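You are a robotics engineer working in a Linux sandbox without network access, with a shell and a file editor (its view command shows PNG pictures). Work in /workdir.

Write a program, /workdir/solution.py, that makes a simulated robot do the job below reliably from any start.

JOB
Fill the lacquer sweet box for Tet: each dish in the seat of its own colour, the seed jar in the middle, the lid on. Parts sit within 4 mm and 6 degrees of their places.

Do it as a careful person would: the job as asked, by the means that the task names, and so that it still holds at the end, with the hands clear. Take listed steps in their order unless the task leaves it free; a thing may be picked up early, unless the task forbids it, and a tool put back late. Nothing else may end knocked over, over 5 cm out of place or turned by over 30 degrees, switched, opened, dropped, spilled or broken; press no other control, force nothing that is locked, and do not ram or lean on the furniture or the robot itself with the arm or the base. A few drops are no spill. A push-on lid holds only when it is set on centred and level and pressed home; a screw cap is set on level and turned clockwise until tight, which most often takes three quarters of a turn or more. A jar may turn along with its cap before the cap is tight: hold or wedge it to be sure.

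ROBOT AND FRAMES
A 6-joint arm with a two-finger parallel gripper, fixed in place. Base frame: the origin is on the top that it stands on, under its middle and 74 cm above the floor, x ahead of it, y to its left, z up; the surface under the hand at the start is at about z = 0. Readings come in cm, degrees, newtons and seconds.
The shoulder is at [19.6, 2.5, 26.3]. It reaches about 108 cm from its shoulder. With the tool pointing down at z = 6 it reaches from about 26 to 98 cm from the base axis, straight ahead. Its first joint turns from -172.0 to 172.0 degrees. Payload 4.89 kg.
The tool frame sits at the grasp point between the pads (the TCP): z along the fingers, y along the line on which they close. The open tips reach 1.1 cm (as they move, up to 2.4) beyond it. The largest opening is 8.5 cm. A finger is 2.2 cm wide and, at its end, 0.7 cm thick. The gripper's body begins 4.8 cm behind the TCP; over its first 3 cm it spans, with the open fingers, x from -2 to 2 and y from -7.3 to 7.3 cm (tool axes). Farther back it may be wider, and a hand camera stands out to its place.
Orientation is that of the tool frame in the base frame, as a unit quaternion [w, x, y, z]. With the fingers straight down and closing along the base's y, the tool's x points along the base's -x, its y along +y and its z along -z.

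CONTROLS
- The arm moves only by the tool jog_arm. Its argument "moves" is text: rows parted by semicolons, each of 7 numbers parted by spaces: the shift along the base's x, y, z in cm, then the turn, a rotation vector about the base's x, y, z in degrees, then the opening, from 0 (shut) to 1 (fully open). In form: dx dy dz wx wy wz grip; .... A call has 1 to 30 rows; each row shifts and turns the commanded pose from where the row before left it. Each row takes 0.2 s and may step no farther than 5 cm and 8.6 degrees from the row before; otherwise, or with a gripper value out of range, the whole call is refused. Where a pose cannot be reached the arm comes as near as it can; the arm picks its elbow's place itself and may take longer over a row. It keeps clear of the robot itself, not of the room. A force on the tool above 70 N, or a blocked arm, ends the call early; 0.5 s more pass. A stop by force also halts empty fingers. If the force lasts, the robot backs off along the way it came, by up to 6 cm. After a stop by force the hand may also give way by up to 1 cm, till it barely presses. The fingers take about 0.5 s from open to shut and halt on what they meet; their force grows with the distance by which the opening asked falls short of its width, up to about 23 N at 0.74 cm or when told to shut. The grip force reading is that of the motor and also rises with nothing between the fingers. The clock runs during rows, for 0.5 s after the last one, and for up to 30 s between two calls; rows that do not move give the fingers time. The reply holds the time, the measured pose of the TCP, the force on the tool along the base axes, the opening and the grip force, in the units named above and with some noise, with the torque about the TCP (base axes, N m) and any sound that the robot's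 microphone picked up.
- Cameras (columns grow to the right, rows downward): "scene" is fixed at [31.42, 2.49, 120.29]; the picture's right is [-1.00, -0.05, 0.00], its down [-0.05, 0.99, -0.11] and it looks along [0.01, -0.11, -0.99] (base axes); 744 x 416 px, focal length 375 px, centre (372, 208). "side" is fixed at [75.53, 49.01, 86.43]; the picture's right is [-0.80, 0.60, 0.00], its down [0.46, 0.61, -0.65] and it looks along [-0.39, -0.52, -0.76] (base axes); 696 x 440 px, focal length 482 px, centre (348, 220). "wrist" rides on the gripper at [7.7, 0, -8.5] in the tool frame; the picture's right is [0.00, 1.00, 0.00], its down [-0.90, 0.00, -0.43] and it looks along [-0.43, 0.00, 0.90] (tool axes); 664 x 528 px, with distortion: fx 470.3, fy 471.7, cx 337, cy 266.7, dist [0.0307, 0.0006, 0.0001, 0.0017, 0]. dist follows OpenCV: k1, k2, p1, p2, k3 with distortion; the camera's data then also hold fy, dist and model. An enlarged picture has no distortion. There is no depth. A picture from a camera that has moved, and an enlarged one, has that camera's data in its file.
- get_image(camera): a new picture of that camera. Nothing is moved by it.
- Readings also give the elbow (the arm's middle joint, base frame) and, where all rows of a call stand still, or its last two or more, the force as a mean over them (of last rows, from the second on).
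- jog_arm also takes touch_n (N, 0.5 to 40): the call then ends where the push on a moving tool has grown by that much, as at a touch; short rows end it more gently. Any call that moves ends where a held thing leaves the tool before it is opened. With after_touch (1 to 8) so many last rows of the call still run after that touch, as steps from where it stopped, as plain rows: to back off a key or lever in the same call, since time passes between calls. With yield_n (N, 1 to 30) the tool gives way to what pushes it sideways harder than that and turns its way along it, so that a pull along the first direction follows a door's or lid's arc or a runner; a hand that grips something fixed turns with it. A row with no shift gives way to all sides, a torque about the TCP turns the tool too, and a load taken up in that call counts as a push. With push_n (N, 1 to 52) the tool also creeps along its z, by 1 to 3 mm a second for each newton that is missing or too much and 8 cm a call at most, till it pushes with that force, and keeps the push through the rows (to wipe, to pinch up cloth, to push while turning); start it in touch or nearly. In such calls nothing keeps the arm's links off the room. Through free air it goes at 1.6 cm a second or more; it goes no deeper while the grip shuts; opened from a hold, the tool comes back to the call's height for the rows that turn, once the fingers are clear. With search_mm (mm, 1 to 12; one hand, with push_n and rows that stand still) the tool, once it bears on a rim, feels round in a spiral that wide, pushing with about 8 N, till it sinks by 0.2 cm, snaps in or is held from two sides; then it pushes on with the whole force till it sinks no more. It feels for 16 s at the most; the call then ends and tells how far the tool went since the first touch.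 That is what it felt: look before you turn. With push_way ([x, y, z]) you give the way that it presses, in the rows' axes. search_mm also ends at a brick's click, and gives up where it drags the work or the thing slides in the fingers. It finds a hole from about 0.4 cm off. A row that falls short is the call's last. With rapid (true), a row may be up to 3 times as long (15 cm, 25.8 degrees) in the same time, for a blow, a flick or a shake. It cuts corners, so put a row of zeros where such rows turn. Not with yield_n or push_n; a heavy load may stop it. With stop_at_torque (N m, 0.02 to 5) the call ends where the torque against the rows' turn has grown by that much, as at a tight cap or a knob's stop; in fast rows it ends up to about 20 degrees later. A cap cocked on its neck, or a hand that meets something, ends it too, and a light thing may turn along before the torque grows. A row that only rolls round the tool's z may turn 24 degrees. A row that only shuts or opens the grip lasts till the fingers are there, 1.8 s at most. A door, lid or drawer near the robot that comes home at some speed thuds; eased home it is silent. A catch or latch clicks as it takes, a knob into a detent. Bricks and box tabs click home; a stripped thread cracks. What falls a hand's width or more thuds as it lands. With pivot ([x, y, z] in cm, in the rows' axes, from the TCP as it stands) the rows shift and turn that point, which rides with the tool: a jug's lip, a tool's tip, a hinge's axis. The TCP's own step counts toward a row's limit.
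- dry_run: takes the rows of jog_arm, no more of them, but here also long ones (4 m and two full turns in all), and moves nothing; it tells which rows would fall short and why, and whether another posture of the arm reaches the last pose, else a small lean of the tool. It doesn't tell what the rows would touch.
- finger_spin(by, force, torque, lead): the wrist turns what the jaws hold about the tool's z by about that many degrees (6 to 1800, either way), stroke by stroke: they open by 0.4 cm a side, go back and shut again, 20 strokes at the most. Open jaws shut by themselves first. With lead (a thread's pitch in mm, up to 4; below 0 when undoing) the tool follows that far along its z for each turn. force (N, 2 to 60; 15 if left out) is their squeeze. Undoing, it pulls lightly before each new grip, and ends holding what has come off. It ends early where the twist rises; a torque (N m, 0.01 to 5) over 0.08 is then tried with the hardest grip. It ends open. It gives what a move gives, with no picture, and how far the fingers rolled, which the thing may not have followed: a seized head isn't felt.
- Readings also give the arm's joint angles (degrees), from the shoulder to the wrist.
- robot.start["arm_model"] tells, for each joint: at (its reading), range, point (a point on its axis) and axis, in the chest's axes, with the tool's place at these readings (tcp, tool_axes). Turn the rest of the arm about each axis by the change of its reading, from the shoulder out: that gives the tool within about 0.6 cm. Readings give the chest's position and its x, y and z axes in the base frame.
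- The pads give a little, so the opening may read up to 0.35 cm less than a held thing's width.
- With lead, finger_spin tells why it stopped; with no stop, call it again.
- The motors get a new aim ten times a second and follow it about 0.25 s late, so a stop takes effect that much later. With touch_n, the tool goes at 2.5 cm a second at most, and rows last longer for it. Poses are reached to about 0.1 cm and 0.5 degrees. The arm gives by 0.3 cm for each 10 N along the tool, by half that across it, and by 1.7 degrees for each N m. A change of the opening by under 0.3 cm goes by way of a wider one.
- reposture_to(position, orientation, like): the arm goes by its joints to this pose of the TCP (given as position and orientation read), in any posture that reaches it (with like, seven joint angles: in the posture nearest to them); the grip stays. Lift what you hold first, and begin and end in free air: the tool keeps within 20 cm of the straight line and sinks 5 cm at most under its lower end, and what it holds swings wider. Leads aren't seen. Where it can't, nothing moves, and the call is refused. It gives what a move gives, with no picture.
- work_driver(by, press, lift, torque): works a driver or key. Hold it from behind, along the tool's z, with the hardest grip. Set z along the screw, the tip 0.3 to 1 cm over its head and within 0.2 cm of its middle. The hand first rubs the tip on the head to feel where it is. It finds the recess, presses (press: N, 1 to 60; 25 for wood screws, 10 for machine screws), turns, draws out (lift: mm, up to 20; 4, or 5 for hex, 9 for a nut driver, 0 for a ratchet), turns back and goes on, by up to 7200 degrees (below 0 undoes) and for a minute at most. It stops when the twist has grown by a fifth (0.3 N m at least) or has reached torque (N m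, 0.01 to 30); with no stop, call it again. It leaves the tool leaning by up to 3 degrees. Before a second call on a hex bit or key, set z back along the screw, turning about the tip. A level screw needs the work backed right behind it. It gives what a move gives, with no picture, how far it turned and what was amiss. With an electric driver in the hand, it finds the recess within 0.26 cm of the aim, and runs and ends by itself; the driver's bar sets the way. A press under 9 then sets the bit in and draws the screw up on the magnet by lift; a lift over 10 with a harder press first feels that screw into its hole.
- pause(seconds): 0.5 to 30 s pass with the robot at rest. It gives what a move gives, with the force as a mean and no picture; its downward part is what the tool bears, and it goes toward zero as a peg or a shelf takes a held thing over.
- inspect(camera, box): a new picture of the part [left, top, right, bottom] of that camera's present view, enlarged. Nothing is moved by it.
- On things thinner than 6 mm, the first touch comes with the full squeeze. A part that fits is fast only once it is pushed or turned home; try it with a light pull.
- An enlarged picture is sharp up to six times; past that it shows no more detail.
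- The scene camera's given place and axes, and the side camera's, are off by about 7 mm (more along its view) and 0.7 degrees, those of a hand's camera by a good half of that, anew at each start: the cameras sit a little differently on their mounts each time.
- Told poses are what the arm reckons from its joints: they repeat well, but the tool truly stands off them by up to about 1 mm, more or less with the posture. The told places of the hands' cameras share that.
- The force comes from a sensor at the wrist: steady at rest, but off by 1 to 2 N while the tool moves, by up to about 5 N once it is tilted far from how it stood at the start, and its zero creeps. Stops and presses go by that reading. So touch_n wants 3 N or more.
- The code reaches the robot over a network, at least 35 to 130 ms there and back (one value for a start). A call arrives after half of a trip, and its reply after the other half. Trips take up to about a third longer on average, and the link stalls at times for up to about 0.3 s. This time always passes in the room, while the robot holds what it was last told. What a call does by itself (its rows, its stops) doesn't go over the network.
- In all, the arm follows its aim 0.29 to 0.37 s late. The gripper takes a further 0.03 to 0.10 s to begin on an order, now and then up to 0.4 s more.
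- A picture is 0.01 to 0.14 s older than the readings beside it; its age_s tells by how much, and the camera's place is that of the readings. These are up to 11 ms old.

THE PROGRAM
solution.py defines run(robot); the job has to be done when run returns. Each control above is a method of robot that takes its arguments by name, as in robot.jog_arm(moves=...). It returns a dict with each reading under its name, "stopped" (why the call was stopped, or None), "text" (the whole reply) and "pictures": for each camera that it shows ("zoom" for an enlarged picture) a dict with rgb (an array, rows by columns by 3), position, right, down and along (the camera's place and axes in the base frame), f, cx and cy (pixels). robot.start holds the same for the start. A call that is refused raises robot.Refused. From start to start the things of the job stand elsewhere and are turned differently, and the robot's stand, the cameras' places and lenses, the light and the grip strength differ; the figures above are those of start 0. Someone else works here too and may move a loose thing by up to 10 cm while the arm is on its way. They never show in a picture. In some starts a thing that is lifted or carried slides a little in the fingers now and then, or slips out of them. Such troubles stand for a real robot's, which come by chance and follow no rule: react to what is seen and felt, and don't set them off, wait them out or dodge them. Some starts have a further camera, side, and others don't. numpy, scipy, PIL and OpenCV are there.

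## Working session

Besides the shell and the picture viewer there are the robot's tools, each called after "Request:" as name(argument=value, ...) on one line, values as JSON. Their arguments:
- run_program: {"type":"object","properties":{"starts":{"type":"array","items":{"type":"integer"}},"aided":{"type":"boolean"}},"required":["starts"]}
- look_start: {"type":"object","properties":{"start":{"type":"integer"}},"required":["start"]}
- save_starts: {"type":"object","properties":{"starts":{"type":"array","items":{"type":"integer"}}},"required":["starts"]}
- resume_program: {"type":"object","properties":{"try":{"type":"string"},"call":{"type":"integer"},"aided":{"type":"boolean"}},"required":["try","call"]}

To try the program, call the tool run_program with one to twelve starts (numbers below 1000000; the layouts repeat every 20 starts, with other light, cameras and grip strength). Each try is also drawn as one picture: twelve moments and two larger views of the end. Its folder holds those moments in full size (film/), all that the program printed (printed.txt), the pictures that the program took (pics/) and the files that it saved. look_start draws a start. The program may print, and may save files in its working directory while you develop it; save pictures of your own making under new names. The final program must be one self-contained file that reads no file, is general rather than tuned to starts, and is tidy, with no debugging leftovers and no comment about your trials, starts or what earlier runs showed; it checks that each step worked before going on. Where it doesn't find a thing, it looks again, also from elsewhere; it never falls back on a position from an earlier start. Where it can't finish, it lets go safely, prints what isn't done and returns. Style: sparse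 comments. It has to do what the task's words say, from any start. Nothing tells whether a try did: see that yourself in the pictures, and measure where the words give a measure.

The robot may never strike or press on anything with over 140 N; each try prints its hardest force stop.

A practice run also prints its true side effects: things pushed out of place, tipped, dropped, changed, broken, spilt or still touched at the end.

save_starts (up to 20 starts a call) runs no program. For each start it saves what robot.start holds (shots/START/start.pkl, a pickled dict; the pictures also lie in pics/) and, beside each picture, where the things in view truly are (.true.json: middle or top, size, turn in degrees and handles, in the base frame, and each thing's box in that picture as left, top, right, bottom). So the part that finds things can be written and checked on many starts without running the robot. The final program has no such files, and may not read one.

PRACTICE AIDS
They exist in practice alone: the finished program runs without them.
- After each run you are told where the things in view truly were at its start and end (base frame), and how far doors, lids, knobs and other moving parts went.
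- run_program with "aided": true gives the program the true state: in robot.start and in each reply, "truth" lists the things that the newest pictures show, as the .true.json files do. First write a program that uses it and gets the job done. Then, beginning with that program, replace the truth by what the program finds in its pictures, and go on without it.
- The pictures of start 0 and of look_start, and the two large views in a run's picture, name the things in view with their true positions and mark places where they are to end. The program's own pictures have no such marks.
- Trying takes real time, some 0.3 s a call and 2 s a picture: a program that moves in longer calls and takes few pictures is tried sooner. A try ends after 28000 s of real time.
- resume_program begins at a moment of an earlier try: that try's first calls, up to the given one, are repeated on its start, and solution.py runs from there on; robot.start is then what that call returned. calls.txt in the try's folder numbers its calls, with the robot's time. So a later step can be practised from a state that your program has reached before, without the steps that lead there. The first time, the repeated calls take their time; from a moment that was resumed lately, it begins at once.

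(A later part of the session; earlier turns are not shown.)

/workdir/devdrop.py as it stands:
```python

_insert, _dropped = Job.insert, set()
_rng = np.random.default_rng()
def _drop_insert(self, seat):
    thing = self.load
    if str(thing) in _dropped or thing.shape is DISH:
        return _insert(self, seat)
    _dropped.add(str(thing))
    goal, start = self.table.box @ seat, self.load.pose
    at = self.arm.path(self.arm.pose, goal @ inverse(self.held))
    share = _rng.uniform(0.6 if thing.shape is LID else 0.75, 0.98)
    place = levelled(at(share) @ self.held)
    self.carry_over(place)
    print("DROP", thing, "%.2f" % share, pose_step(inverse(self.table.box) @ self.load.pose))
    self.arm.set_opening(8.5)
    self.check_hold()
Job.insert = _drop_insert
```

```bash
cd /workdir && ls && cat build.sh && wc -l src/*.py solution.py
```

```text
build.sh
cal0.pkl
data8.py
dev.py
dev0.py
devdrop.py
devfit.py
devlog.py
devscan.py
devtip.py
ed.py
exp1.py
exp2.py
exp3.py
exp4.py
exp5.py
exp6.py
exp7.py
f1.py
f2.py
f3.py
ik.py
mont.py
moved.py
pics
runs
shots
show.py
solution.py
src
src_012
src_015
src_018
src_023
start0
stats.py
t1.py
t10.py
t11.py
t12.py
t13.py
t14.py
t15.py
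t16.py
t17.py
t18.py
t19.py
t2.py
t20.py
t21.py
t22.py
t23.py
t24.py
t3.py
t30.py
t31.py
t32.py
t33.py
t34.py
t35.py
t36.py
t4.py
t40.py
t41.py
t42.py
t43.py
t44.py
t45.py
t46.py
t47.py
t48.py
t49.py
t5.py
t50.py
t51.py
t52.py
t53.py
t54.py
t55.py
t6.py
t7.py
t8.py
t9.py
tile.py
#!/bin/bash
# build.sh [final]
cd /workdir
if [ "$1" = final ]; then cat src/[a-e]_*.py | grep -v '#dbg$' | cat -s > /tmp/s.py; python3 - <<'P'
import re
s=''.join(open(f'/workdir/src/{f}').read() for f in sorted(__import__('os').listdir('/workdir/src')) if f.endswith('.py'))
s='\n'.join(l for l in s.split('\n') if not l.endswith('#dbg'))
open('/workdir/solution.py','w').write(re.sub(r'\n{4,}','\n\n\n',s))
P
elif [ "$1" = drop ]; then cat src/[a-e]_*.py devlog.py devdrop.py > solution.py
elif [ "$1" = tip ]; then cat src/[a-e]_*.py devlog.py devtip.py > solution.py
else cat src/[a-e]_*.py devlog.py > solution.py; fi
python3 -c "import solution"
   279 src/a_geometry.py
   368 src/b_vision.py
   169 src/c_arm.py
   441 src/d_table.py
   440 src/e_job.py
  1732 solution.py
  3429 total
```

```bash
cd /workdir && cat src/e_job.py
```

```text
# ---------------------------------------------------------------- the job

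LEANS = (-32, -25, -18, -10, 0, 10, 18, 25, 32, 39, 46)
NUDGES = ((0, 0), (0, 0.16), (0, -0.16), (0.14, 0), (-0.14, 0), (0.03, 0.32), (0.03, -0.32), (0.27, 0), (-0.27, 0))
MOST_SETBACKS, MOST_STEPS = 8, 40
MOST_BOX_SHIFT = 4.3
POISE = WALL_TOP + 0.5


@dataclass
class Move:
    cost: float
    start: np.ndarray
    goal: np.ndarray
    grip: np.ndarray    # the tool's pose in the part's frame
    opening: float
    key: tuple


def grip_on(shape, side, lean):
    """The pads take the part across its x axis, centred on it, and the tool leans about that axis."""
    if abs(lean) == 90:
        height, beyond = shape.top / 2, 1.2
    else:
        depth = min(shape.depth, shape.depth + 0.2 - 1.1 * np.sin(np.radians(abs(lean))))
        height, beyond = shape.top - depth / 2, depth / 2 / np.cos(np.radians(lean))
    return tool_pose(height * UP, side, (0, lean, 0)) @ pose((beyond - tip_reach(shape.width)) * UP)


def hand_points(opening):
    pad, tip = opening / 2, tip_reach(opening)
    finger = [(pad, tip), (pad + 0.75, tip), (pad, tip - 1.5), (pad + 0.9, tip - 1.5), (pad + 2, tip - 3), (7.3, -4.8)]
    points = [(x, side * y, z) for x in (-1.1, 0, 1.1) for side in (1, -1) for y, z in finger]
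    return np.array(points + [(x, y, z) for x in (-5.4, 9.7) for y in (-1.7, 1.7) for z in (-8, -11.8)])


def variants(matrix, shape):
    """The poses in which the part looks the same."""
    return [matrix @ upright(0, 0, 0, yaw) for yaw in range(0, 360, shape.period or 30)]


class Job:
    def __init__(self, robot):
        self.arm = Arm(robot)
        self.table = Table(robot, self.arm)
        self.load = self.held = None    # the thing in the hand, and its pose in the tool's frame
        self.blocked, self.box_drawn = [], False

    # planning

    def strain(self, tool, opening, bodies):
        """How awkward a pose of the hand is; infinite if it is out of the question."""
        wrist = wrist_of(tool)
        radius, span, roll = self.arm.polar(wrist)[0], self.arm.span(tool), abs(self.arm.roll(tool))
        if not 26.5 < radius < 94 or span < 15.5 or roll > ROLL_LIMIT or abs(tool[2, 1]) > 0.4:
            return np.inf
        points = apply(tool, hand_points(opening))
        room = min(points[:, 2].min() - BOARD,
                   *((points @ planes[:, :3].T - planes[:, 3]).max(1).min() for planes in bodies))
        outside = self.table.outside(wrist)
        away = apart(pose(wrist), self.table.box) - apart(tool, self.table.box)
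        clearance = min(self.table.clearance(shifted(tool, z * UP)) for z in (0, 6))
        if room < 0.05 or min(outside, away) > 2.5 or clearance < 6.8:
            return np.inf
        excess = [17.5 - span, radius - 85, roll - 130, 0.6 - room, 9.5 - clearance, outside + 4,
                  self.table.outside(apply(tool, (9.7, 0, -9.5)))]
        return float(np.maximum(excess, 0) @ (8, 2, 0.2, 30, 5, 4, 0.5) + 0.02 * roll)

    def moves(self, thing, start, goal):
        """Ways to take the thing from start to goal with one grip, the easiest first."""
        shape, moves = thing.shape, []
        bodies = self.table.bodies(thing) + [placed(BOX.body[0], self.table.box)]
        sides, leans = (90, -90) if shape is DISH else (90,), (90, -90) if tipped(goal) else LEANS
        for side, lean, margin in itertools.product(sides, leans, (1.3, 0.7)):
            grip, opening = grip_on(shape, side, lean), shape.width + margin
            (first, a), (second, b) = (
                min(((self.strain(end @ grip, width, bodies), end) for end in variants(place, shape)),
                    key=lambda pair: pair[0])
                for place, width in ((start, opening), (goal, shape.width + 0.8)))
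            cost = first + second + 0.5 * abs(lean) + 4 * max(-18 - lean, 0) + 20 * (1.3 - margin)
            cost += 15 * thing.tried.count((side, lean))
            if cost < np.inf:
                moves.append(Move(cost, a, b, grip, opening, (side, lean)))
        return sorted(moves, key=lambda move: move.cost)

    def reachable(self, moves):
        """The first move that the arm can make, with some room for error at its start."""
        checked = set()
        for move in moves:
            if move.key not in checked and len(checked) < 10:
                checked.add(move.key)
                start, goal = (shifted(end, -0.5 * UP) @ move.grip for end in (move.start, move.goal))
                radius, angle = self.arm.polar(wrist_of(start))
                start = shifted(start, lifted(heading(angle), 0) * (1.2 if radius > 60 else -0.4))
                if self.arm.reaches(*(shifted(end, z * UP) for end in (start, goal) for z in (6, 0, 6))):
                    return move
        return None

    def way_home(self, thing):
        others = [other.pose for other in self.table.things if other is not thing]
        if thing.home is None or apart(thing.home, self.table.box) < 17 or min(apart(thing.home, p) for p in others) < 8:
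            return None
        return self.reachable(self.moves(thing, thing.pose, thing.home))

    def detour(self, thing, goal):
        """A move to a bare spot on the table from which another grip takes the thing to its goal."""
        for spot in itertools.islice(self.table.bare_spots(thing), 8):
            print("      spot", spot)  #dbg
            if tipped(thing.pose):
                stops = [upright(*spot, 0, yaw) @ ON_SIDE for yaw in range(0, 360, 30)]
            else:
                stops = [upright(*spot, 0, yaw) for yaw in range(0, thing.shape.period or 1, 30)]
            routes = [(self.moves(thing, thing.pose, stop), self.moves(thing, stop, goal)) for stop in stops]
            for first, second in sorted(filter(all, routes), key=lambda r: r[0][0].cost + r[1][0].cost)[:2]:
                move = self.reachable(second) and self.reachable(first)
                if move:
                    return move
        return None

    # handling

    def check_hold(self):
        if abs(self.arm.opening - self.load.shape.width) > 0.5:
            thing, self.load = self.load, None
            thing.pose, thing.fallen = at_height(levelled(self.arm.pose @ self.held), BOARD / 2), True
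            raise Setback(f"the {thing} slipped from the fingers")

    def carry(self, *places, **options):
        """Move the load through these poses of its own; False if the arm was stopped."""
        done = self.arm.go(*(place @ inverse(self.held) for place in places), **options)
        self.check_hold()
        self.load.pose = self.arm.pose @ self.held
        return done

    def carry_over(self, goal, rise=0):
        start = self.arm.pose @ self.held
        z = self.table.cruise(self.arm.pose, goal @ inverse(self.held), self.load)
        z += rise + self.load.shape.radius * np.sin(np.radians(tilt_of(start)))
        z = max(z, start[2, 3] + 1.5 * (start[2, 3] < 6))
        z += self.table.headroom(*(at_height(end, z) @ inverse(self.held) for end in (start, goal)))
        require(self.carry(at_height(start, z), speed=0.35) and self.carry(at_height(goal, z), speed=0.7),
                f"the {self.load} could not be carried to its place")

    def check_load(self):
        """Look at how the load sits in the fingers; it may have slid."""
        view, thing = self.table.look(), self.load
        shape, guess, fixed = thing.shape, view.hand @ self.held, (0.04, 0.04, 0.04, 0, 0, 0)
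        least = 0.75 * shape.support
        if shape is LID:
            found = fit([view], shape, guess, (0.15, 0.4, 0.6, 4, 1, 3))
        else:
            found = fit([view], shape, guess, fixed)
            least = max(least, found.support + 0.3 * shape.support)
            if least < 0.8 and shape is DISH:
                found = fit([view], shape, thing.pattern.follow(view, guess), fixed)
            elif least < 0.8:
                found = fit([view], shape, guess, (0.1, 0.1, 0.6, 0, 0, 0))
        print("      held %.2f %.2f" % (found.support, least), pose_step(inverse(guess) @ found.pose), self.arm.opening)  #dbg
        if found.support > least:
            self.held = inverse(view.hand) @ found.pose
        thing.pose = view.hand @ self.held
        return view

    def feel_top(self, thing, grip):
        """Touch the thing from above with the fingertips; how much higher it stands than believed."""
        arm, opening = self.arm, 4.5 if thing.shape is DISH else 3.0
        top = apply(thing.pose, thing.shape.top * UP)[2]

        def gap(tool):
            return apply(tool, [(x, 0, tip_reach(opening)) for x in (-1.1, 1.1)])[:, 2].min() - top
        touch = shifted(thing.pose @ grip, -gap(thing.pose @ grip) * UP)
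        require(arm.go(shifted(touch, 1.6 * UP), speed=0.3, opening=opening), f"the way to the {thing} is blocked")
        arm.go(shifted(touch, -1.3 * UP), touch_n=3.5, speed=0.05)
        met, height = arm.stopped, gap(arm.pose)
        print("      felt", thing, "%.2f" % height, bool(met), "lean %.0f" % tilt_of(arm.pose @ pose(axes=FINGERS_DOWN)), self.versus(thing, thing.pose), arm.force)  #dbg
        arm.go(shifted(touch, 2 * UP), speed=0.3)
        require(met, f"the {thing} is not where it was")
        return height

    def approach(self, thing, move, views):
        """Bring the open hand over the thing and measure it from there."""
        arm, table = self.arm, self.table
        tool = move.start @ move.grip
        hover = at_height(move.start, max(table.cruise(tool, tool, thing), move.start[2, 3] + 4)) @ move.grip
        inward = lifted(unit((table.box - hover)[:2, 3]), 0) * (apart(hover, table.box) > 14)
        table.travel(arm.within(shifted(hover, 6 * inward), 29), move.opening)
        if not arm.go(hover, touch_n=6):
            thing.tried.append(move.key)
            arm.go(shifted(arm.aim, 4 * inward), speed=0.3)
            raise Setback(f"the way to the {thing} is blocked")
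        view = table.look()
        found = table.pin_down([*views, view], thing, move.start)
        require(found, f"the {thing} is not where it was")
        print("      near", self.versus(thing, found.pose))  #dbg
        table.note(thing, found.pose)
        if thing.shape is not LID and tilt_of(thing.pose) < 5:
            height = self.feel_top(thing, move.grip)
            if abs(height) > 0.35:
                ray = apply(thing.pose, thing.shape.top * UP) - view.eye
                table.note(thing, shifted(thing.pose, ray * height / ray[2]))
                print("      corrected", self.versus(thing, thing.pose))  #dbg

    def pick(self, thing, move):
        arm, table, shape = self.arm, self.table, thing.shape
        tool = thing.pose @ move.grip
        thing.tried.append(move.key)
        above = shifted(tool, (shape.depth + (3.5 if tipped(thing.pose) else 1)) * UP)
        require(arm.go(above, speed=0.3, opening=move.opening), f"the way to the {thing} is blocked")
        still = fit([table.look()], shape, thing.pose, (0.1, 0.1, 0.1, 0, 0, 0), table.bodies(thing))
        print("      still %.2f %.2f" % (still.support, still.seen))  #dbg
        require(still.support > 0.65 * shape.support, f"the {thing} is not where it was")
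        require(arm.go(tool, touch_n=5, speed=0.08), f"the fingers did not get down to the {thing}")
        arm.set_opening(0)
        if abs(arm.opening - shape.width) > 0.4:
            arm.set_opening(move.opening)
            raise Setback(f"the fingers did not close on the {thing}")
        view = table.look()
        aside = apply(inverse(view.hand) @ thing.pose, (shape.top - shape.depth / 2) * UP)[1]
        thing.pose = shifted(thing.pose, -aside * view.hand[:3, 1])
        found = fit([view], shape, thing.pose, (0.12, 0.12, 0, 0, 0, 0.5 * bool(shape.period)))
        print("      closed %.2f" % found.support, pose_step(inverse(thing.pose) @ found.pose), aside)  #dbg
        thing.pose = thing.pose @ step_pose(0.6 * pose_step(inverse(thing.pose) @ found.pose))
        if shape is DISH:
            thing.pattern = Pattern(view, thing.pose)
        thing.fallen = False
        self.load, self.held = thing, inverse(view.hand) @ thing.pose

    def lower(self, goal):
        """Let the load down until it bears; True if it does so at the goal's height."""
        self.carry(shifted(goal, -0.7 * UP), touch_n=4, speed=0.04)
        print("      down", pose_step(inverse(goal) @ self.load.pose), self.arm.force)  #dbg
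        return bool(self.arm.stopped) and self.load.pose[2, 3] - goal[2, 3] < 0.4

    def release(self):
        thing, self.load = self.load, None
        self.arm.set_opening(thing.shape.width + 0.8)
        self.arm.go(shifted(self.arm.aim, 5 * UP), speed=0.3)

    def set_down(self, goal):
        self.carry_over(goal)
        self.carry(shifted(goal, 1.8 * UP), touch_n=5)
        if not self.arm.stopped:
            self.lower(shifted(goal, -BOARD * UP))
        require(self.arm.stopped, f"nothing bears the {self.load} there")
        self.release()

    def sight(self):
        """Look at the load and the box below it, which a lid hides; False if the box is not seen."""
        view = self.check_load()
        return self.load.shape is LID or self.table.follow_box(view)

    def sink(self, spot):
        """Carry the load over its spot in the box and down between its neighbours; False if it snags."""
        table, rise = self.table, 0
        for _ in range(4):
            self.carry_over(table.box @ spot, rise)
            if not self.sight():
                rise = 5
            elif apart(self.load.pose, table.box @ spot) < 1.2:
                break
        else:
            raise Setback("the box is not where it was")
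        goal = table.box @ spot
        over = at_height(goal, table.cruise(goal, goal, self.load))
        self.carry(over, speed=0.4)
        if self.carry(at_height(goal, POISE), touch_n=4, speed=0.08):
            return True
        self.carry(at_height(self.load.pose, over[2, 3]), speed=0.3)
        return False

    def insert(self, seat):
        thing, table, poised, snags = self.load, self.table, False, 0
        for nudge in NUDGES:
            spot = seat @ pose((*nudge, 0))
            if not poised and not self.sink(spot):
                snags += 1
                require(snags < 5, f"something is in the way of the {thing}")
                continue
            self.sight()
            goal = table.box @ spot
            poised = apart(self.load.pose, goal) < 1.2
            if poised:
                self.carry(at_height(goal, POISE), speed=0.3)
                if self.lower(goal):
                    break
                self.carry(at_height(self.load.pose, POISE), speed=0.2)
        else:
            raise Setback(f"the {thing} does not go into its place")
        if thing.shape is LID:
            self.carry(shifted(self.load.pose, -0.5 * UP), touch_n=8, speed=0.02)
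            print("      press", pose_step(inverse(goal) @ self.load.pose), self.arm.force)  #dbg
        self.release()
        thing.pose = table.box @ seat
        if thing.shape is not LID:
            require(abs(self.feel_top(thing, inverse(self.held))) < 0.3, f"the {thing} is not down in its seat")
        self.arm.go(shifted(self.arm.aim, (6 if thing.shape is LID else 1.5) * UP))
        thing.seat = seat
        table.review([thing], table.look())

    def draw_box_back(self):
        """Pull a box that was moved out of reach part of the way back, by the wall of an empty seat."""
        arm, table = self.arm, self.table
        way = lifted((table.first_box - table.box)[:2, 3], 0)
        shift = unit(way) * min(np.linalg.norm(way), MOST_BOX_SHIFT)
        bodies = table.bodies()
        grips = [upright(0, 0, 0, angle) @ tool_pose((9.35, 0, WALL_TOP - 1 + tip_reach(0.7)), side)
                 for angle in table.empty_seats() for side in (90, -90)]
        grip = min(grips, key=lambda g: self.strain(table.box @ g, 2.5, bodies) - (table.box @ g)[:3, 3] @ unit(way))
        table.travel(shifted(table.box @ grip, 6 * UP), 2.5)
        before = table.box
        require(table.follow_box(table.look()) and apart(table.box, before) < 1, "the box is not where it was")
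        tool = table.box @ grip
        require(arm.go(tool, touch_n=5, speed=0.1), "the fingers did not get down to the box's wall")
        arm.set_opening(0)
        if 0.2 < arm.opening < 1.2:
            self.box_drawn = True
            arm.go(shifted(tool, shift), touch_n=20, speed=0.1)
            table.set_box(shifted(table.box, lifted((arm.pose - tool)[:2, 3], 0)))
        arm.set_opening(2.5)
        arm.go(shifted(arm.aim, 6 * UP), speed=0.3)
        table.review_all()

    # the order of work

    def seat_of(self, thing):
        return dish_seat(self.table.seats[thing.paint]) if thing.shape is DISH else MIDDLE_SEAT

    def stage(self):
        return next((shape for shape, count in NEEDED.items() if len(self.table.seated(shape)) < count), None)

    def choose(self, shape):
        """The next thing to put in: of the dishes, the one whose seat is nearest to the robot."""
        table = self.table
        things = table.assign_paints() if shape is DISH else table.all(shape)
        return min((thing for thing in things if thing.setbacks < MOST_SETBACKS and thing not in self.blocked),
                   key=lambda thing: self.arm.polar((table.box @ self.seat_of(thing))[:3, 3])[0], default=None)

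    def put_in(self, thing):
        table, shape = self.table, thing.shape
        if shape is JAR:
            table.review_all()
        table.scan(thing)
        views = table.revisit(thing)
        print("==", thing, thing.tint.round(1), self.versus(thing, thing.pose))  #dbg
        if not views or thing is not self.choose(shape):
            return
        goal = table.box @ self.seat_of(thing)
        move = direct = self.reachable(self.moves(thing, thing.pose, goal))
        if not direct and not self.reachable(self.moves(thing, goal, goal)):
            if shape is DISH and not self.box_drawn and apart(table.box, table.first_box) > 1.5:
                self.draw_box_back()
                return
        elif shape is not LID and (table.astray(thing.pose) or tilt_of(thing.pose) >= 5):
            # What lies in the box or aslant cannot be measured well, so it goes back on the table first.
            move = self.way_home(thing) or self.detour(thing, goal) or direct
        else:
            move = direct or self.detour(thing, goal)
        if not move:
            self.blocked.append(thing)
            return
        print("   move", move is direct, move.key, "cost %.0f" % move.cost, move.opening, "clear %.1f" % table.clearance(move.start @ move.grip))  #dbg
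        seat = inverse(table.box) @ move.goal
        if shape is LID and not table.covered():
            table.travel(at_height(move.goal, 9) @ move.grip)
            table.review_all(table.look())
        self.approach(thing, move, views)
        self.pick(thing, move)
        if move is direct:
            self.insert(seat)
        else:
            self.set_down(move.goal)
            thing.tried.clear()
        self.blocked.clear()

    def let_go(self):
        """Put the load back where it stood, or else down where it is, and raise the hand."""
        try:
            if self.load and self.load.home is not None and not tipped(self.load.pose):
                self.set_down(turned_like(self.load.home, self.load.pose, self.load.shape.period))
        except Setback as why:
            print(why)
        if self.load:
            self.arm.go(shifted(self.arm.aim, -(self.arm.pose @ self.held)[2, 3] * UP), touch_n=4, speed=0.06)
            self.release()
        if self.arm.aim[2, 3] < 10.5:
            self.arm.go(at_height(self.arm.aim, 10.5), speed=0.4)

    def work(self):
        table, troubled = self.table, False
        table.find_box()
        for _ in range(MOST_STEPS):
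            shape, thing = self.stage(), None
            if shape is None:
                return
            try:
                if troubled and not table.covered():
                    troubled = False
                    table.review_all()
                table.take_stock(shape)
                thing = self.choose(shape)
                if thing is None:
                    return
                self.put_in(thing)
            except Setback as why:
                print(why)
                if thing:
                    thing.setbacks += 1
                troubled = True
                self.let_go()

    def finish(self):
        table = self.table
        self.let_go()
        if table.box is not None:
            above = lifted(table.box[:2, 3], 24)
            table.travel(self.arm.within(tool_pose(above, self.arm.bearing(above)), 33))

    def undone(self):
        seated = {dish.paint for dish in self.table.seated(DISH)}
        return ([f"{name} dish" for paint, name in enumerate(PAINTS) if paint not in seated]
                + [shape.name for shape in (JAR, LID) if not self.table.seated(shape)])

    def versus(self, thing, matrix):  #dbg
        truth = [t for t in getattr(self.arm.robot, "truth", {}).values() if thing.shape.name in t["name"]]  #dbg
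        if not truth: return "", np.zeros(4)  #dbg
        t = min(truth, key=lambda t: np.hypot(*(t["centre"][:2] - matrix[:2, 3])))  #dbg
        return t["name"][:4], np.r_[apply(matrix, thing.shape.top / 2 * UP) - t["centre"], wrap(yaw_of(matrix) + 90 - t["yaw"], thing.shape.period or 1e-9)]  #dbg


def run(robot):
    job = Job(robot)
    for part in (job.work, job.finish):
        try:
            part()
        except (Setback, robot.Refused) as why:
            print(why)
    undone = job.undone()
    print("Not in place: " + ", ".join(undone) if undone else "The box is filled and closed.")
```

```bash
cd /workdir && cat src/a_geometry.py src/c_arm.py
```

```text
"""Fill the lacquer sweet box: six dishes by colour, the seed jar, the lid. Lengths in cm."""
import itertools
from dataclasses import dataclass, field

import cv2
import numpy as np
from scipy.optimize import least_squares, linear_sum_assignment
from scipy.spatial import cKDTree
from scipy.spatial.transform import Rotation

# ---------------------------------------------------------------- poses

UP = np.array([0.0, 0.0, 1.0])
FINGERS_DOWN = np.diag([-1.0, 1.0, -1.0])


def turn(vector):
    return Rotation.from_rotvec(vector, degrees=True).as_matrix()


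def turn_vector(matrix):
    return Rotation.from_matrix(matrix).as_rotvec(degrees=True)


def pose(place=(0, 0, 0), axes=None):
    result = np.eye(4)
    result[:3, 3] = place
    if axes is not None:
        result[:3, :3] = axes
    return result


def upright(x, y, z, yaw):
    return pose((x, y, z), turn(yaw * UP))


def step_pose(step):
    return pose(step[:3], turn(step[3:]))


def pose_step(matrix):
    return np.r_[matrix[:3, 3], turn_vector(matrix[:3, :3])]


def inverse(matrix):
    return np.linalg.inv(matrix)


def apply(matrix, points):
    return np.asarray(points) @ matrix[:3, :3].T + matrix[:3, 3]


def shifted(matrix, shift):
    return pose(shift) @ matrix


def at_height(matrix, z):
    return shifted(matrix, (z - matrix[2, 3]) * UP)


def yaw_of(matrix):
    return np.degrees(np.arctan2(matrix[1, 0] - matrix[0, 1], matrix[0, 0] + matrix[1, 1]))


def tilt_of(matrix):
    return np.degrees(np.arccos(np.clip(matrix[2, 2], -1, 1)))


def tipped(matrix):
    return tilt_of(matrix) > 60


def wrap(angle, period=360):
    return (angle + period / 2) % period - period / 2


def apart(a, b):
    return float(np.linalg.norm(a[:2, 3] - b[:2, 3]))


def levelled(matrix):
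    return upright(*matrix[:3, 3], yaw_of(matrix))


def turned_like(matrix, other, period):
    """The pose, turned by whole periods about its own z to lie nearest to the other."""
    gap = wrap(yaw_of(other) - yaw_of(matrix))
    return matrix @ upright(0, 0, 0, round(gap / period) * period if period else gap)


def unit(vector):
    return vector / (np.linalg.norm(vector, axis=-1, keepdims=True) + 1e-12)


def heading(angle):
    return np.stack([np.cos(np.radians(angle)), np.sin(np.radians(angle))], -1)


def angle_of(vector):
    return np.degrees(np.arctan2(vector[1], vector[0]))


def lifted(points, z):
    points = np.asarray(points, float)
    return np.concatenate([points, np.full(points.shape[:-1] + (1,), z)], -1)


# ---------------------------------------------------------------- the parts

FLOOR, WALL_TOP, RING_TOP = 1.6, 3.2, 2.4
SEAT_RADIUS, DISH_HEIGHT, DISH_WALL = 6.25, 3.6, 0.25
JAR_HEIGHT, LID_TOP, KNOB_TOP, BOARD = 5.6, 6.58, 9.1, 0.8

ANY, BRIGHT = np.zeros(3), np.full(3, 0.58)
RED, YELLOW = np.array([0.82, -0.41, -0.41]), np.array([-0.1, 0.95, -0.3])
GOLD = np.array([0.41, 0.41, -0.82])


def hexagon(apothem):
    return apothem / np.cos(np.pi / 6) * heading(np.arange(30, 390, 60))


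def circle(radius, count=24):
    return radius * heading(np.arange(count) * 360 / count)


def sector(inner, outer, gap):
    near, far = (np.array([inner, outer]) * 0.5 - gap) / np.cos(np.pi / 6)
    return np.array([(inner, -near), (outer, -far), (outer, far), (inner, near)])


def dish_outline(inset=0.0):
    return sector(3.6 + inset, 8.9 - inset, 0.25 + inset) - (SEAT_RADIUS, 0)


def spun(points, angle):
    return np.asarray(points) @ turn(angle * UP)[:2, :2].T


def prism(outline, low, high):
    """Bounding planes (normal, offset) of a convex, anticlockwise outline."""
    along = unit(np.roll(outline, -1, 0) - outline)
    out = np.c_[along[:, 1], -along[:, 0]]
    return np.vstack([np.c_[lifted(out, 0), (out * outline).sum(1)], [0, 0, 1, high], [0, 0, -1, -low]])


def placed(planes, matrix):
    normals = planes[:, :3] @ matrix[:3, :3].T
    return np.c_[normals, planes[:, 3] + normals @ matrix[:3, 3]]


class Shape:
    """Short pieces of a part's edges. A piece's colour tells what its inner side has more of.

    A piece counts when seen from the side of its face; a rounded one is the axis of a rounded rim."""

    def __init__(self, name, level, period, radius, top, support, width=0.0, depth=0.0):
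        self.name, self.level, self.period, self.radius, self.top = name, level, period, radius, top
        self.support, self.width, self.depth = support, width, depth
        self.middle, self.half, self.out, self.colour, self.face = np.zeros((5, 0, 3))
        self.rounding = np.zeros(0)
        self.hollows, self.body = [], []

    def add(self, middle, half, out, colour, face=UP, rounding=0.0):
        for name, value in dict(middle=middle, half=half, out=out, colour=colour, face=face).items():
            setattr(self, name, np.vstack([getattr(self, name), np.broadcast_to(value, middle.shape)]))
        self.rounding = np.r_[self.rounding, [rounding] * len(middle)]

    def line(self, a, b, z, colour, length, face=(0, 1), rounding=0.0):
        along = lifted(unit(b - a), 0)
        span = np.linalg.norm(b - a) - 0.5
        count = max(1, round(span / length))
        out = np.cross(along, UP)
        middle = lifted(a, z) + along * (0.25 + (np.arange(count)[:, None] + 0.5) * span / count)
        self.add(middle, along * span / count / 2, out, colour, face[0] * out + face[1] * UP, rounding)

    def loop(self, outline, *how):
        for a, b in zip(outline, np.roll(outline, -1, 0)):
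            self.line(a, b, *how)

    def arc(self, centre, radius, angles, z, colour, length, face=(0, 1)):
        out = lifted(heading(angles), 0)
        self.add(lifted(centre, z) + radius * out, np.cross(UP, out) * length / 2, out, colour,
                 face[0] * out + face[1] * UP)


def make_box():
    box = Shape("box", level=RING_TOP, period=60, radius=12.3, top=WALL_TOP, support=0.3)
    box.loop(hexagon(9.7), WALL_TOP, RED, 1.3)
    box.loop(hexagon(9.0), WALL_TOP, -RED, 1.3)
    box.loop(hexagon(3.5), RING_TOP, RED, 1.0)
    box.arc((0, 0), 2.81, np.arange(0, 360, 20), RING_TOP, -RED, 0.4)
    box.hollows.append(prism(hexagon(3.55), 0, RING_TOP - 0.06))
    divider = np.array([(4.1, -0.15), (10.0, -0.15), (10.0, 0.15), (4.1, 0.15)])
    for angle in range(0, 360, 60):
        box.loop(spun(sector(4.1, 8.42, 0.74), angle), FLOOR + 0.04, BRIGHT, 1.3)
        corners = spun(divider, angle + 30)
        box.line(corners[0], corners[1], RING_TOP, GOLD, 1.4)
        box.line(corners[2], corners[3], RING_TOP, GOLD, 1.4)
        box.hollows += [prism(corners, 0, RING_TOP - 0.06),
                        prism(spun(sector(8.95, 9.7, 0), angle), 0, WALL_TOP - 0.06)]
    box.body = [prism(hexagon(9.8), 0, WALL_TOP)]
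    box.trace = [hexagon(9.7), hexagon(9.0), hexagon(3.5), circle(2.8)]
    box.trace += [spun(sector(3.8, 8.7, 0.45), angle) for angle in range(0, 360, 60)]
    return box


def make_dish():
    dish = Shape("dish", level=DISH_HEIGHT, period=360, radius=5.6, top=DISH_HEIGHT, support=0.52,
                 width=5.3, depth=1.5)
    rim = DISH_WALL / 2
    dish.loop(dish_outline(rim), DISH_HEIGHT - rim, ANY, 0.7, (-1, 0.17), rim)
    dish.loop(dish_outline(rim)[::-1], DISH_HEIGHT - rim, ANY, 0.7, (-1, 0.07), rim)
    dish.body = [prism(dish_outline(-0.08), 0, DISH_HEIGHT + 0.05)]
    dish.trace = [dish_outline(DISH_WALL / 2)]
    return dish


def make_jar():
    jar = Shape("jar", level=JAR_HEIGHT - 0.15, period=0, radius=2.8, top=JAR_HEIGHT, support=0.42,
                width=5.5, depth=1.4)
    jar.arc((0, 0), 2.75, np.arange(0, 360, 10), JAR_HEIGHT - 0.3, GOLD, 0.3, (0.7, 0.7))
    jar.arc((0, 0), 2.4, np.arange(5, 360, 10), JAR_HEIGHT, ANY, 0.3)
    jar.body = [prism(circle(2.85, 12), 0, JAR_HEIGHT)]
    jar.trace = [circle(2.65)]
    return jar


def make_tipped_jar():
    """The edges that show when the jar lies ON_SIDE, and the outline that it then has from above."""
    jar = make_jar()
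    jar.level, jar.period, jar.radius, jar.support = 3.4, 360, 4.0, 0.31
    radial = lifted(heading(np.arange(0, 360, 10)), 0)
    for z, radius, colour in ((0, 2.65, ANY), (4.7, 2.75, GOLD)):
        jar.add(radius * radial + z * UP, 0.2 * np.cross(UP, radial), -UP, colour, radial)
    for face, side in itertools.product(radial[::9], (UP, -UP)):
        jar.add(np.outer(np.arange(0.5, 4.5, 0.5), UP), 0.25 * UP, np.cross(side, face), ANY, face, 2.68)
    jar.trace = [np.array([(-2.8, -2.7), (end, -2.7), (end, 2.7), (-2.8, 2.7)]) for end in (1.9, 2.8)]
    return jar


def make_lid():
    lid = Shape("lid", level=LID_TOP, period=60, radius=12.1, top=KNOB_TOP, support=0.33, width=2.8, depth=1.9)
    lid.loop(hexagon(10.36), LID_TOP - 0.15, RED, 1.5)
    lid.arc((0, 0), 8.19, np.arange(0, 360, 7.5), LID_TOP, YELLOW, 0.6)
    lid.arc((0, 0), 7.95, np.arange(0, 360, 7.5), LID_TOP, -YELLOW, 0.6)
    corners = np.arange(30, 390, 60)
    for flower, petal in itertools.product(corners, corners):
        centre = 5.1 * heading(flower) + 0.94 * heading(petal)
        lid.arc(centre, 0.555, petal + np.array([-45, 0, 45]), LID_TOP, YELLOW, 0.12)
    lid.hollows = [prism(circle(1.55, 12), LID_TOP + 0.1, KNOB_TOP)]
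    lid.body = [prism(hexagon(10.5), 0, LID_TOP)] + lid.hollows
    lid.trace = [hexagon(10.4), circle(8.07, 60)] + [circle(1.4) + 5.1 * heading(a) for a in corners]
    return lid


BOX, DISH, JAR, TIPPED_JAR, LID = make_box(), make_dish(), make_jar(), make_tipped_jar(), make_lid()
MIDDLE_SEAT = pose(FLOOR * UP)
ON_SIDE = pose((-JAR_HEIGHT / 2, 0, 2.72), turn((0, 90, 0)))


def as_seen(shape, matrix):
    return TIPPED_JAR if shape is JAR and tipped(matrix) else shape


def dish_seat(angle):
    return upright(0, 0, FLOOR, angle) @ pose((SEAT_RADIUS, 0, 0))


def tip_reach(opening):
    return float(np.interp(opening, [0, 3.4, 5.5, 6.8, 8.5], [2.41, 2.35, 2.02, 1.75, 1.13]))


def finger_bodies(opening):
    pad, tip = opening / 2 - 0.08, tip_reach(opening) + 0.1
    outline = np.array([(pad, -5), (8.5, -5), (pad + 2.0, tip - 2.2), (pad + 1.0, tip), (pad, tip)])
    return [placed(prism(outline, -1.25, 1.25), pose(axes=np.array([[0, 0, s], [s, 0, 0], [0, 1, 0]])))
            for s in (1, -1)]



# ---------------------------------------------------------------- the arm

FULL_OPENING = 8.5
WRIST_LENGTH, WRIST_STEP = 24.2, 10.0
ROLL_LIMIT = 168


def tool_pose(place, yaw, lean=(0, 0, 0)):
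    """A positive lean about y takes the wrist away from the camera's side."""
    return pose(place, turn(yaw * UP) @ turn(lean) @ FINGERS_DOWN)


def tool_angles(tool):
    axes = tool[:3, :3] @ FINGERS_DOWN
    yaw = yaw_of(axes)
    return yaw, turn_vector(turn(-yaw * UP) @ axes)


def wrist_of(tool):
    return tool[:3, 3] - WRIST_LENGTH * tool[:3, 2]


class Arm:
    """Moves the tool. Poses are in the frame in which the wrist camera's place is given."""

    def __init__(self, robot):
        self.robot, start = robot, robot.start
        model = start["arm_model"]
        self.axis = np.array(model["point"][0][:2])
        self.shoulder = lifted(self.axis, start["chest position"][2] + model["point"][1][2])
        out = np.array(model["point"][-1][:2]) - self.axis
        self.sidestep = float(out @ heading(model["at"][0] + 90))
        self.offset, self.bumps = np.zeros(3), []
        self.read(start)
        self.aim = self.pose.copy()
        self.grip = min(self.opening / FULL_OPENING, 1.0)

    def read(self, reply):
        w, x, y, z = reply["orientation"]
        self.pose = pose(np.array(reply["position"]) + self.offset, Rotation.from_quat([x, y, z, w]).as_matrix())
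        self.opening = reply["opening"]
        self.force = np.array(reply.get("mean force", reply["force"]))  #dbg
        self.stopped = reply["stopped"]
        if "leant on something" in reply["text"] or "on something outside" in reply["text"]:
            self.bumps.append(self.housings(self.pose)[0])

    def register(self, hand):
        """Take the hand's pose, as a picture gives it, for the start of the next move."""
        change = hand[:3, 3] - self.pose[:3, 3]
        if np.linalg.norm(change) < 0.6:
            self.offset += change
        self.aim, self.pose = hand.copy(), hand.copy()

    def polar(self, place):
        out = place[:2] - self.axis
        return np.linalg.norm(out), angle_of(out)

    def bearing(self, place):
        """Angle of the first joint when the wrist is over this place."""
        radius, angle = self.polar(place)
        return angle - np.degrees(np.arcsin(np.clip(self.sidestep / radius, -1, 1)))

    def roll(self, tool):
        return wrap(tool_angles(tool)[0] - self.bearing(wrist_of(tool)))

    def housings(self, tool):
        """Middles of the bulky joints between forearm and hand, the forearm's end first."""
        wrist = wrist_of(tool)
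        out, left = lifted(heading(self.bearing(wrist) + np.array([0, 90])), 0)
        middle = wrist + WRIST_STEP * unit(np.cross(left, tool[:3, 2]))
        forearm = middle - self.sidestep * left
        return np.array([forearm, forearm - 8 * out + 5 * UP, (forearm + middle) / 2, middle, wrist])

    def span(self, tool):
        """From the shoulder to the forearm's end; the elbow folds no farther than to about 15 cm."""
        return np.linalg.norm(self.housings(tool)[0] - self.shoulder)

    def within(self, tool, nearest, farthest=np.inf):
        """The pose, shifted so that the wrist keeps within these distances from the first joint."""
        radius, angle = self.polar(wrist_of(tool))
        return shifted(tool, lifted((np.clip(radius, nearest, farthest) - radius) * heading(angle), 0))

    def path(self, a, b):
        """Poses from a to b, round the base, turning the way that the last joint allows."""
        ends = []
        for end in (a, b):
            yaw, lean = tool_angles(end)
            ends.append([*self.polar(end[:3, 3]), end[2, 3], yaw, self.polar(wrist_of(end))[0], *lean])
        first, change = np.array(ends[0]), np.subtract(ends[1], ends[0])
        change[1] = wrap(change[1])
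        twist = change[1] + self.roll(b) - self.roll(a)
        change[3] = twist + wrap(change[3] - twist)
        bulge = min(0.002 * abs(change[3]) * np.linalg.norm(first[5:] + change[5:] / 2), 8)

        def at(share):
            radius, angle, z, yaw, wrist, *lean = first + share * change
            tool = tool_pose(lifted(self.axis + radius * heading(angle), z), yaw, lean)
            return self.within(tool, min(wrist + bulge * np.sin(np.pi * share), 38))
        return at

    def waypoints(self, a, b, speed):
        at = self.path(a, b)
        rows = self.rows(a, [at(share) for share in np.arange(1, 25) / 24])
        need = 24 * max(np.linalg.norm(rows[:, :3], axis=1).max() / 4.7,
                        np.linalg.norm(rows[:, 3:], axis=1).max() / 8.2) / speed
        if need < 0.4:
            return [b]
        ramp = min(2, int(need))
        pace = np.minimum(np.arange(1, int(need) + ramp + 3), ramp + 1).astype(float)
        pace = np.minimum(pace, pace[::-1])
        return [at(share) for share in np.cumsum(pace) / pace.sum()]

    @staticmethod
    def rows(start, poses):
        return np.array([np.r_[b[:3, 3] - a[:3, 3], turn_vector(b[:3, :3] @ a[:3, :3].T)]
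                         for a, b in zip([start, *poses], poses)])

    def text(self, poses):
        return ";".join(" ".join(f"{v:.4f}" for v in (*row, self.grip)) for row in self.rows(self.aim, poses))

    def jog(self, poses, **options):
        """Run through the poses; False if the arm was stopped or fell short."""
        for part in np.array_split(np.array(poses), -(-len(poses) // 30)):
            self.read(self.robot.jog_arm(moves=self.text(part), **options))
            miss = pose_step(inverse(part[-1]) @ self.pose)
            if self.stopped or np.linalg.norm(miss[:3]) > 0.7 or np.linalg.norm(miss[3:]) > 3:
                self.aim = self.pose.copy()
                return False
            self.aim = part[-1]
        return True

    def go(self, *targets, speed=1.0, opening=None, **options):
        if opening is not None:
            self.grip = min(opening / FULL_OPENING, 1.0)
        poses = [p for a, b in zip([self.aim, *targets], targets) for p in self.waypoints(a, b, speed)]
        return self.jog(poses + ([] if options else [poses[-1]]), **options)

    def set_opening(self, opening):
        self.grip = min(opening / FULL_OPENING, 1.0)
        self.jog([self.aim] * 3)

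    def samples(self, targets):
        poses = []
        for a, b in zip(targets, targets[1:]):
            count = 1 if apart(a, b) < 8 and abs(self.roll(a) - self.roll(b)) < 30 else 6
            poses += map(self.path(a, b), np.arange(1, count + 1) / count)
        return poses

    def reaches(self, *targets):
        if any(abs(self.roll(target)) > ROLL_LIMIT for target in targets):
            return False
        try:
            reply = self.robot.dry_run(moves=self.text(self.samples([self.aim, *targets])))
        except self.robot.Refused:
            return False
        return "every row is in reach" in reply["text"]

    def gaze(self, point, place, yaw):
        """A pose near place from which the wrist camera has the point in view, clear of the fingers."""
        sight = turn((0, -19, 0)) @ UP
        bearing = self.bearing(place)
        tool = tool_pose(place, bearing + np.clip(wrap(yaw - bearing), -140, 140))
        for _ in range(6):
            tool = self.within(tool, 33, 75)
            wanted = unit(point - (tool @ CAMERA_ON_TOOL)[:3, 3])
            tool[:3, :3] = turn(np.degrees(np.cross(tool[:3, :3] @ sight, wanted))) @ tool[:3, :3]
        return self.within(tool, 33, 75)
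```

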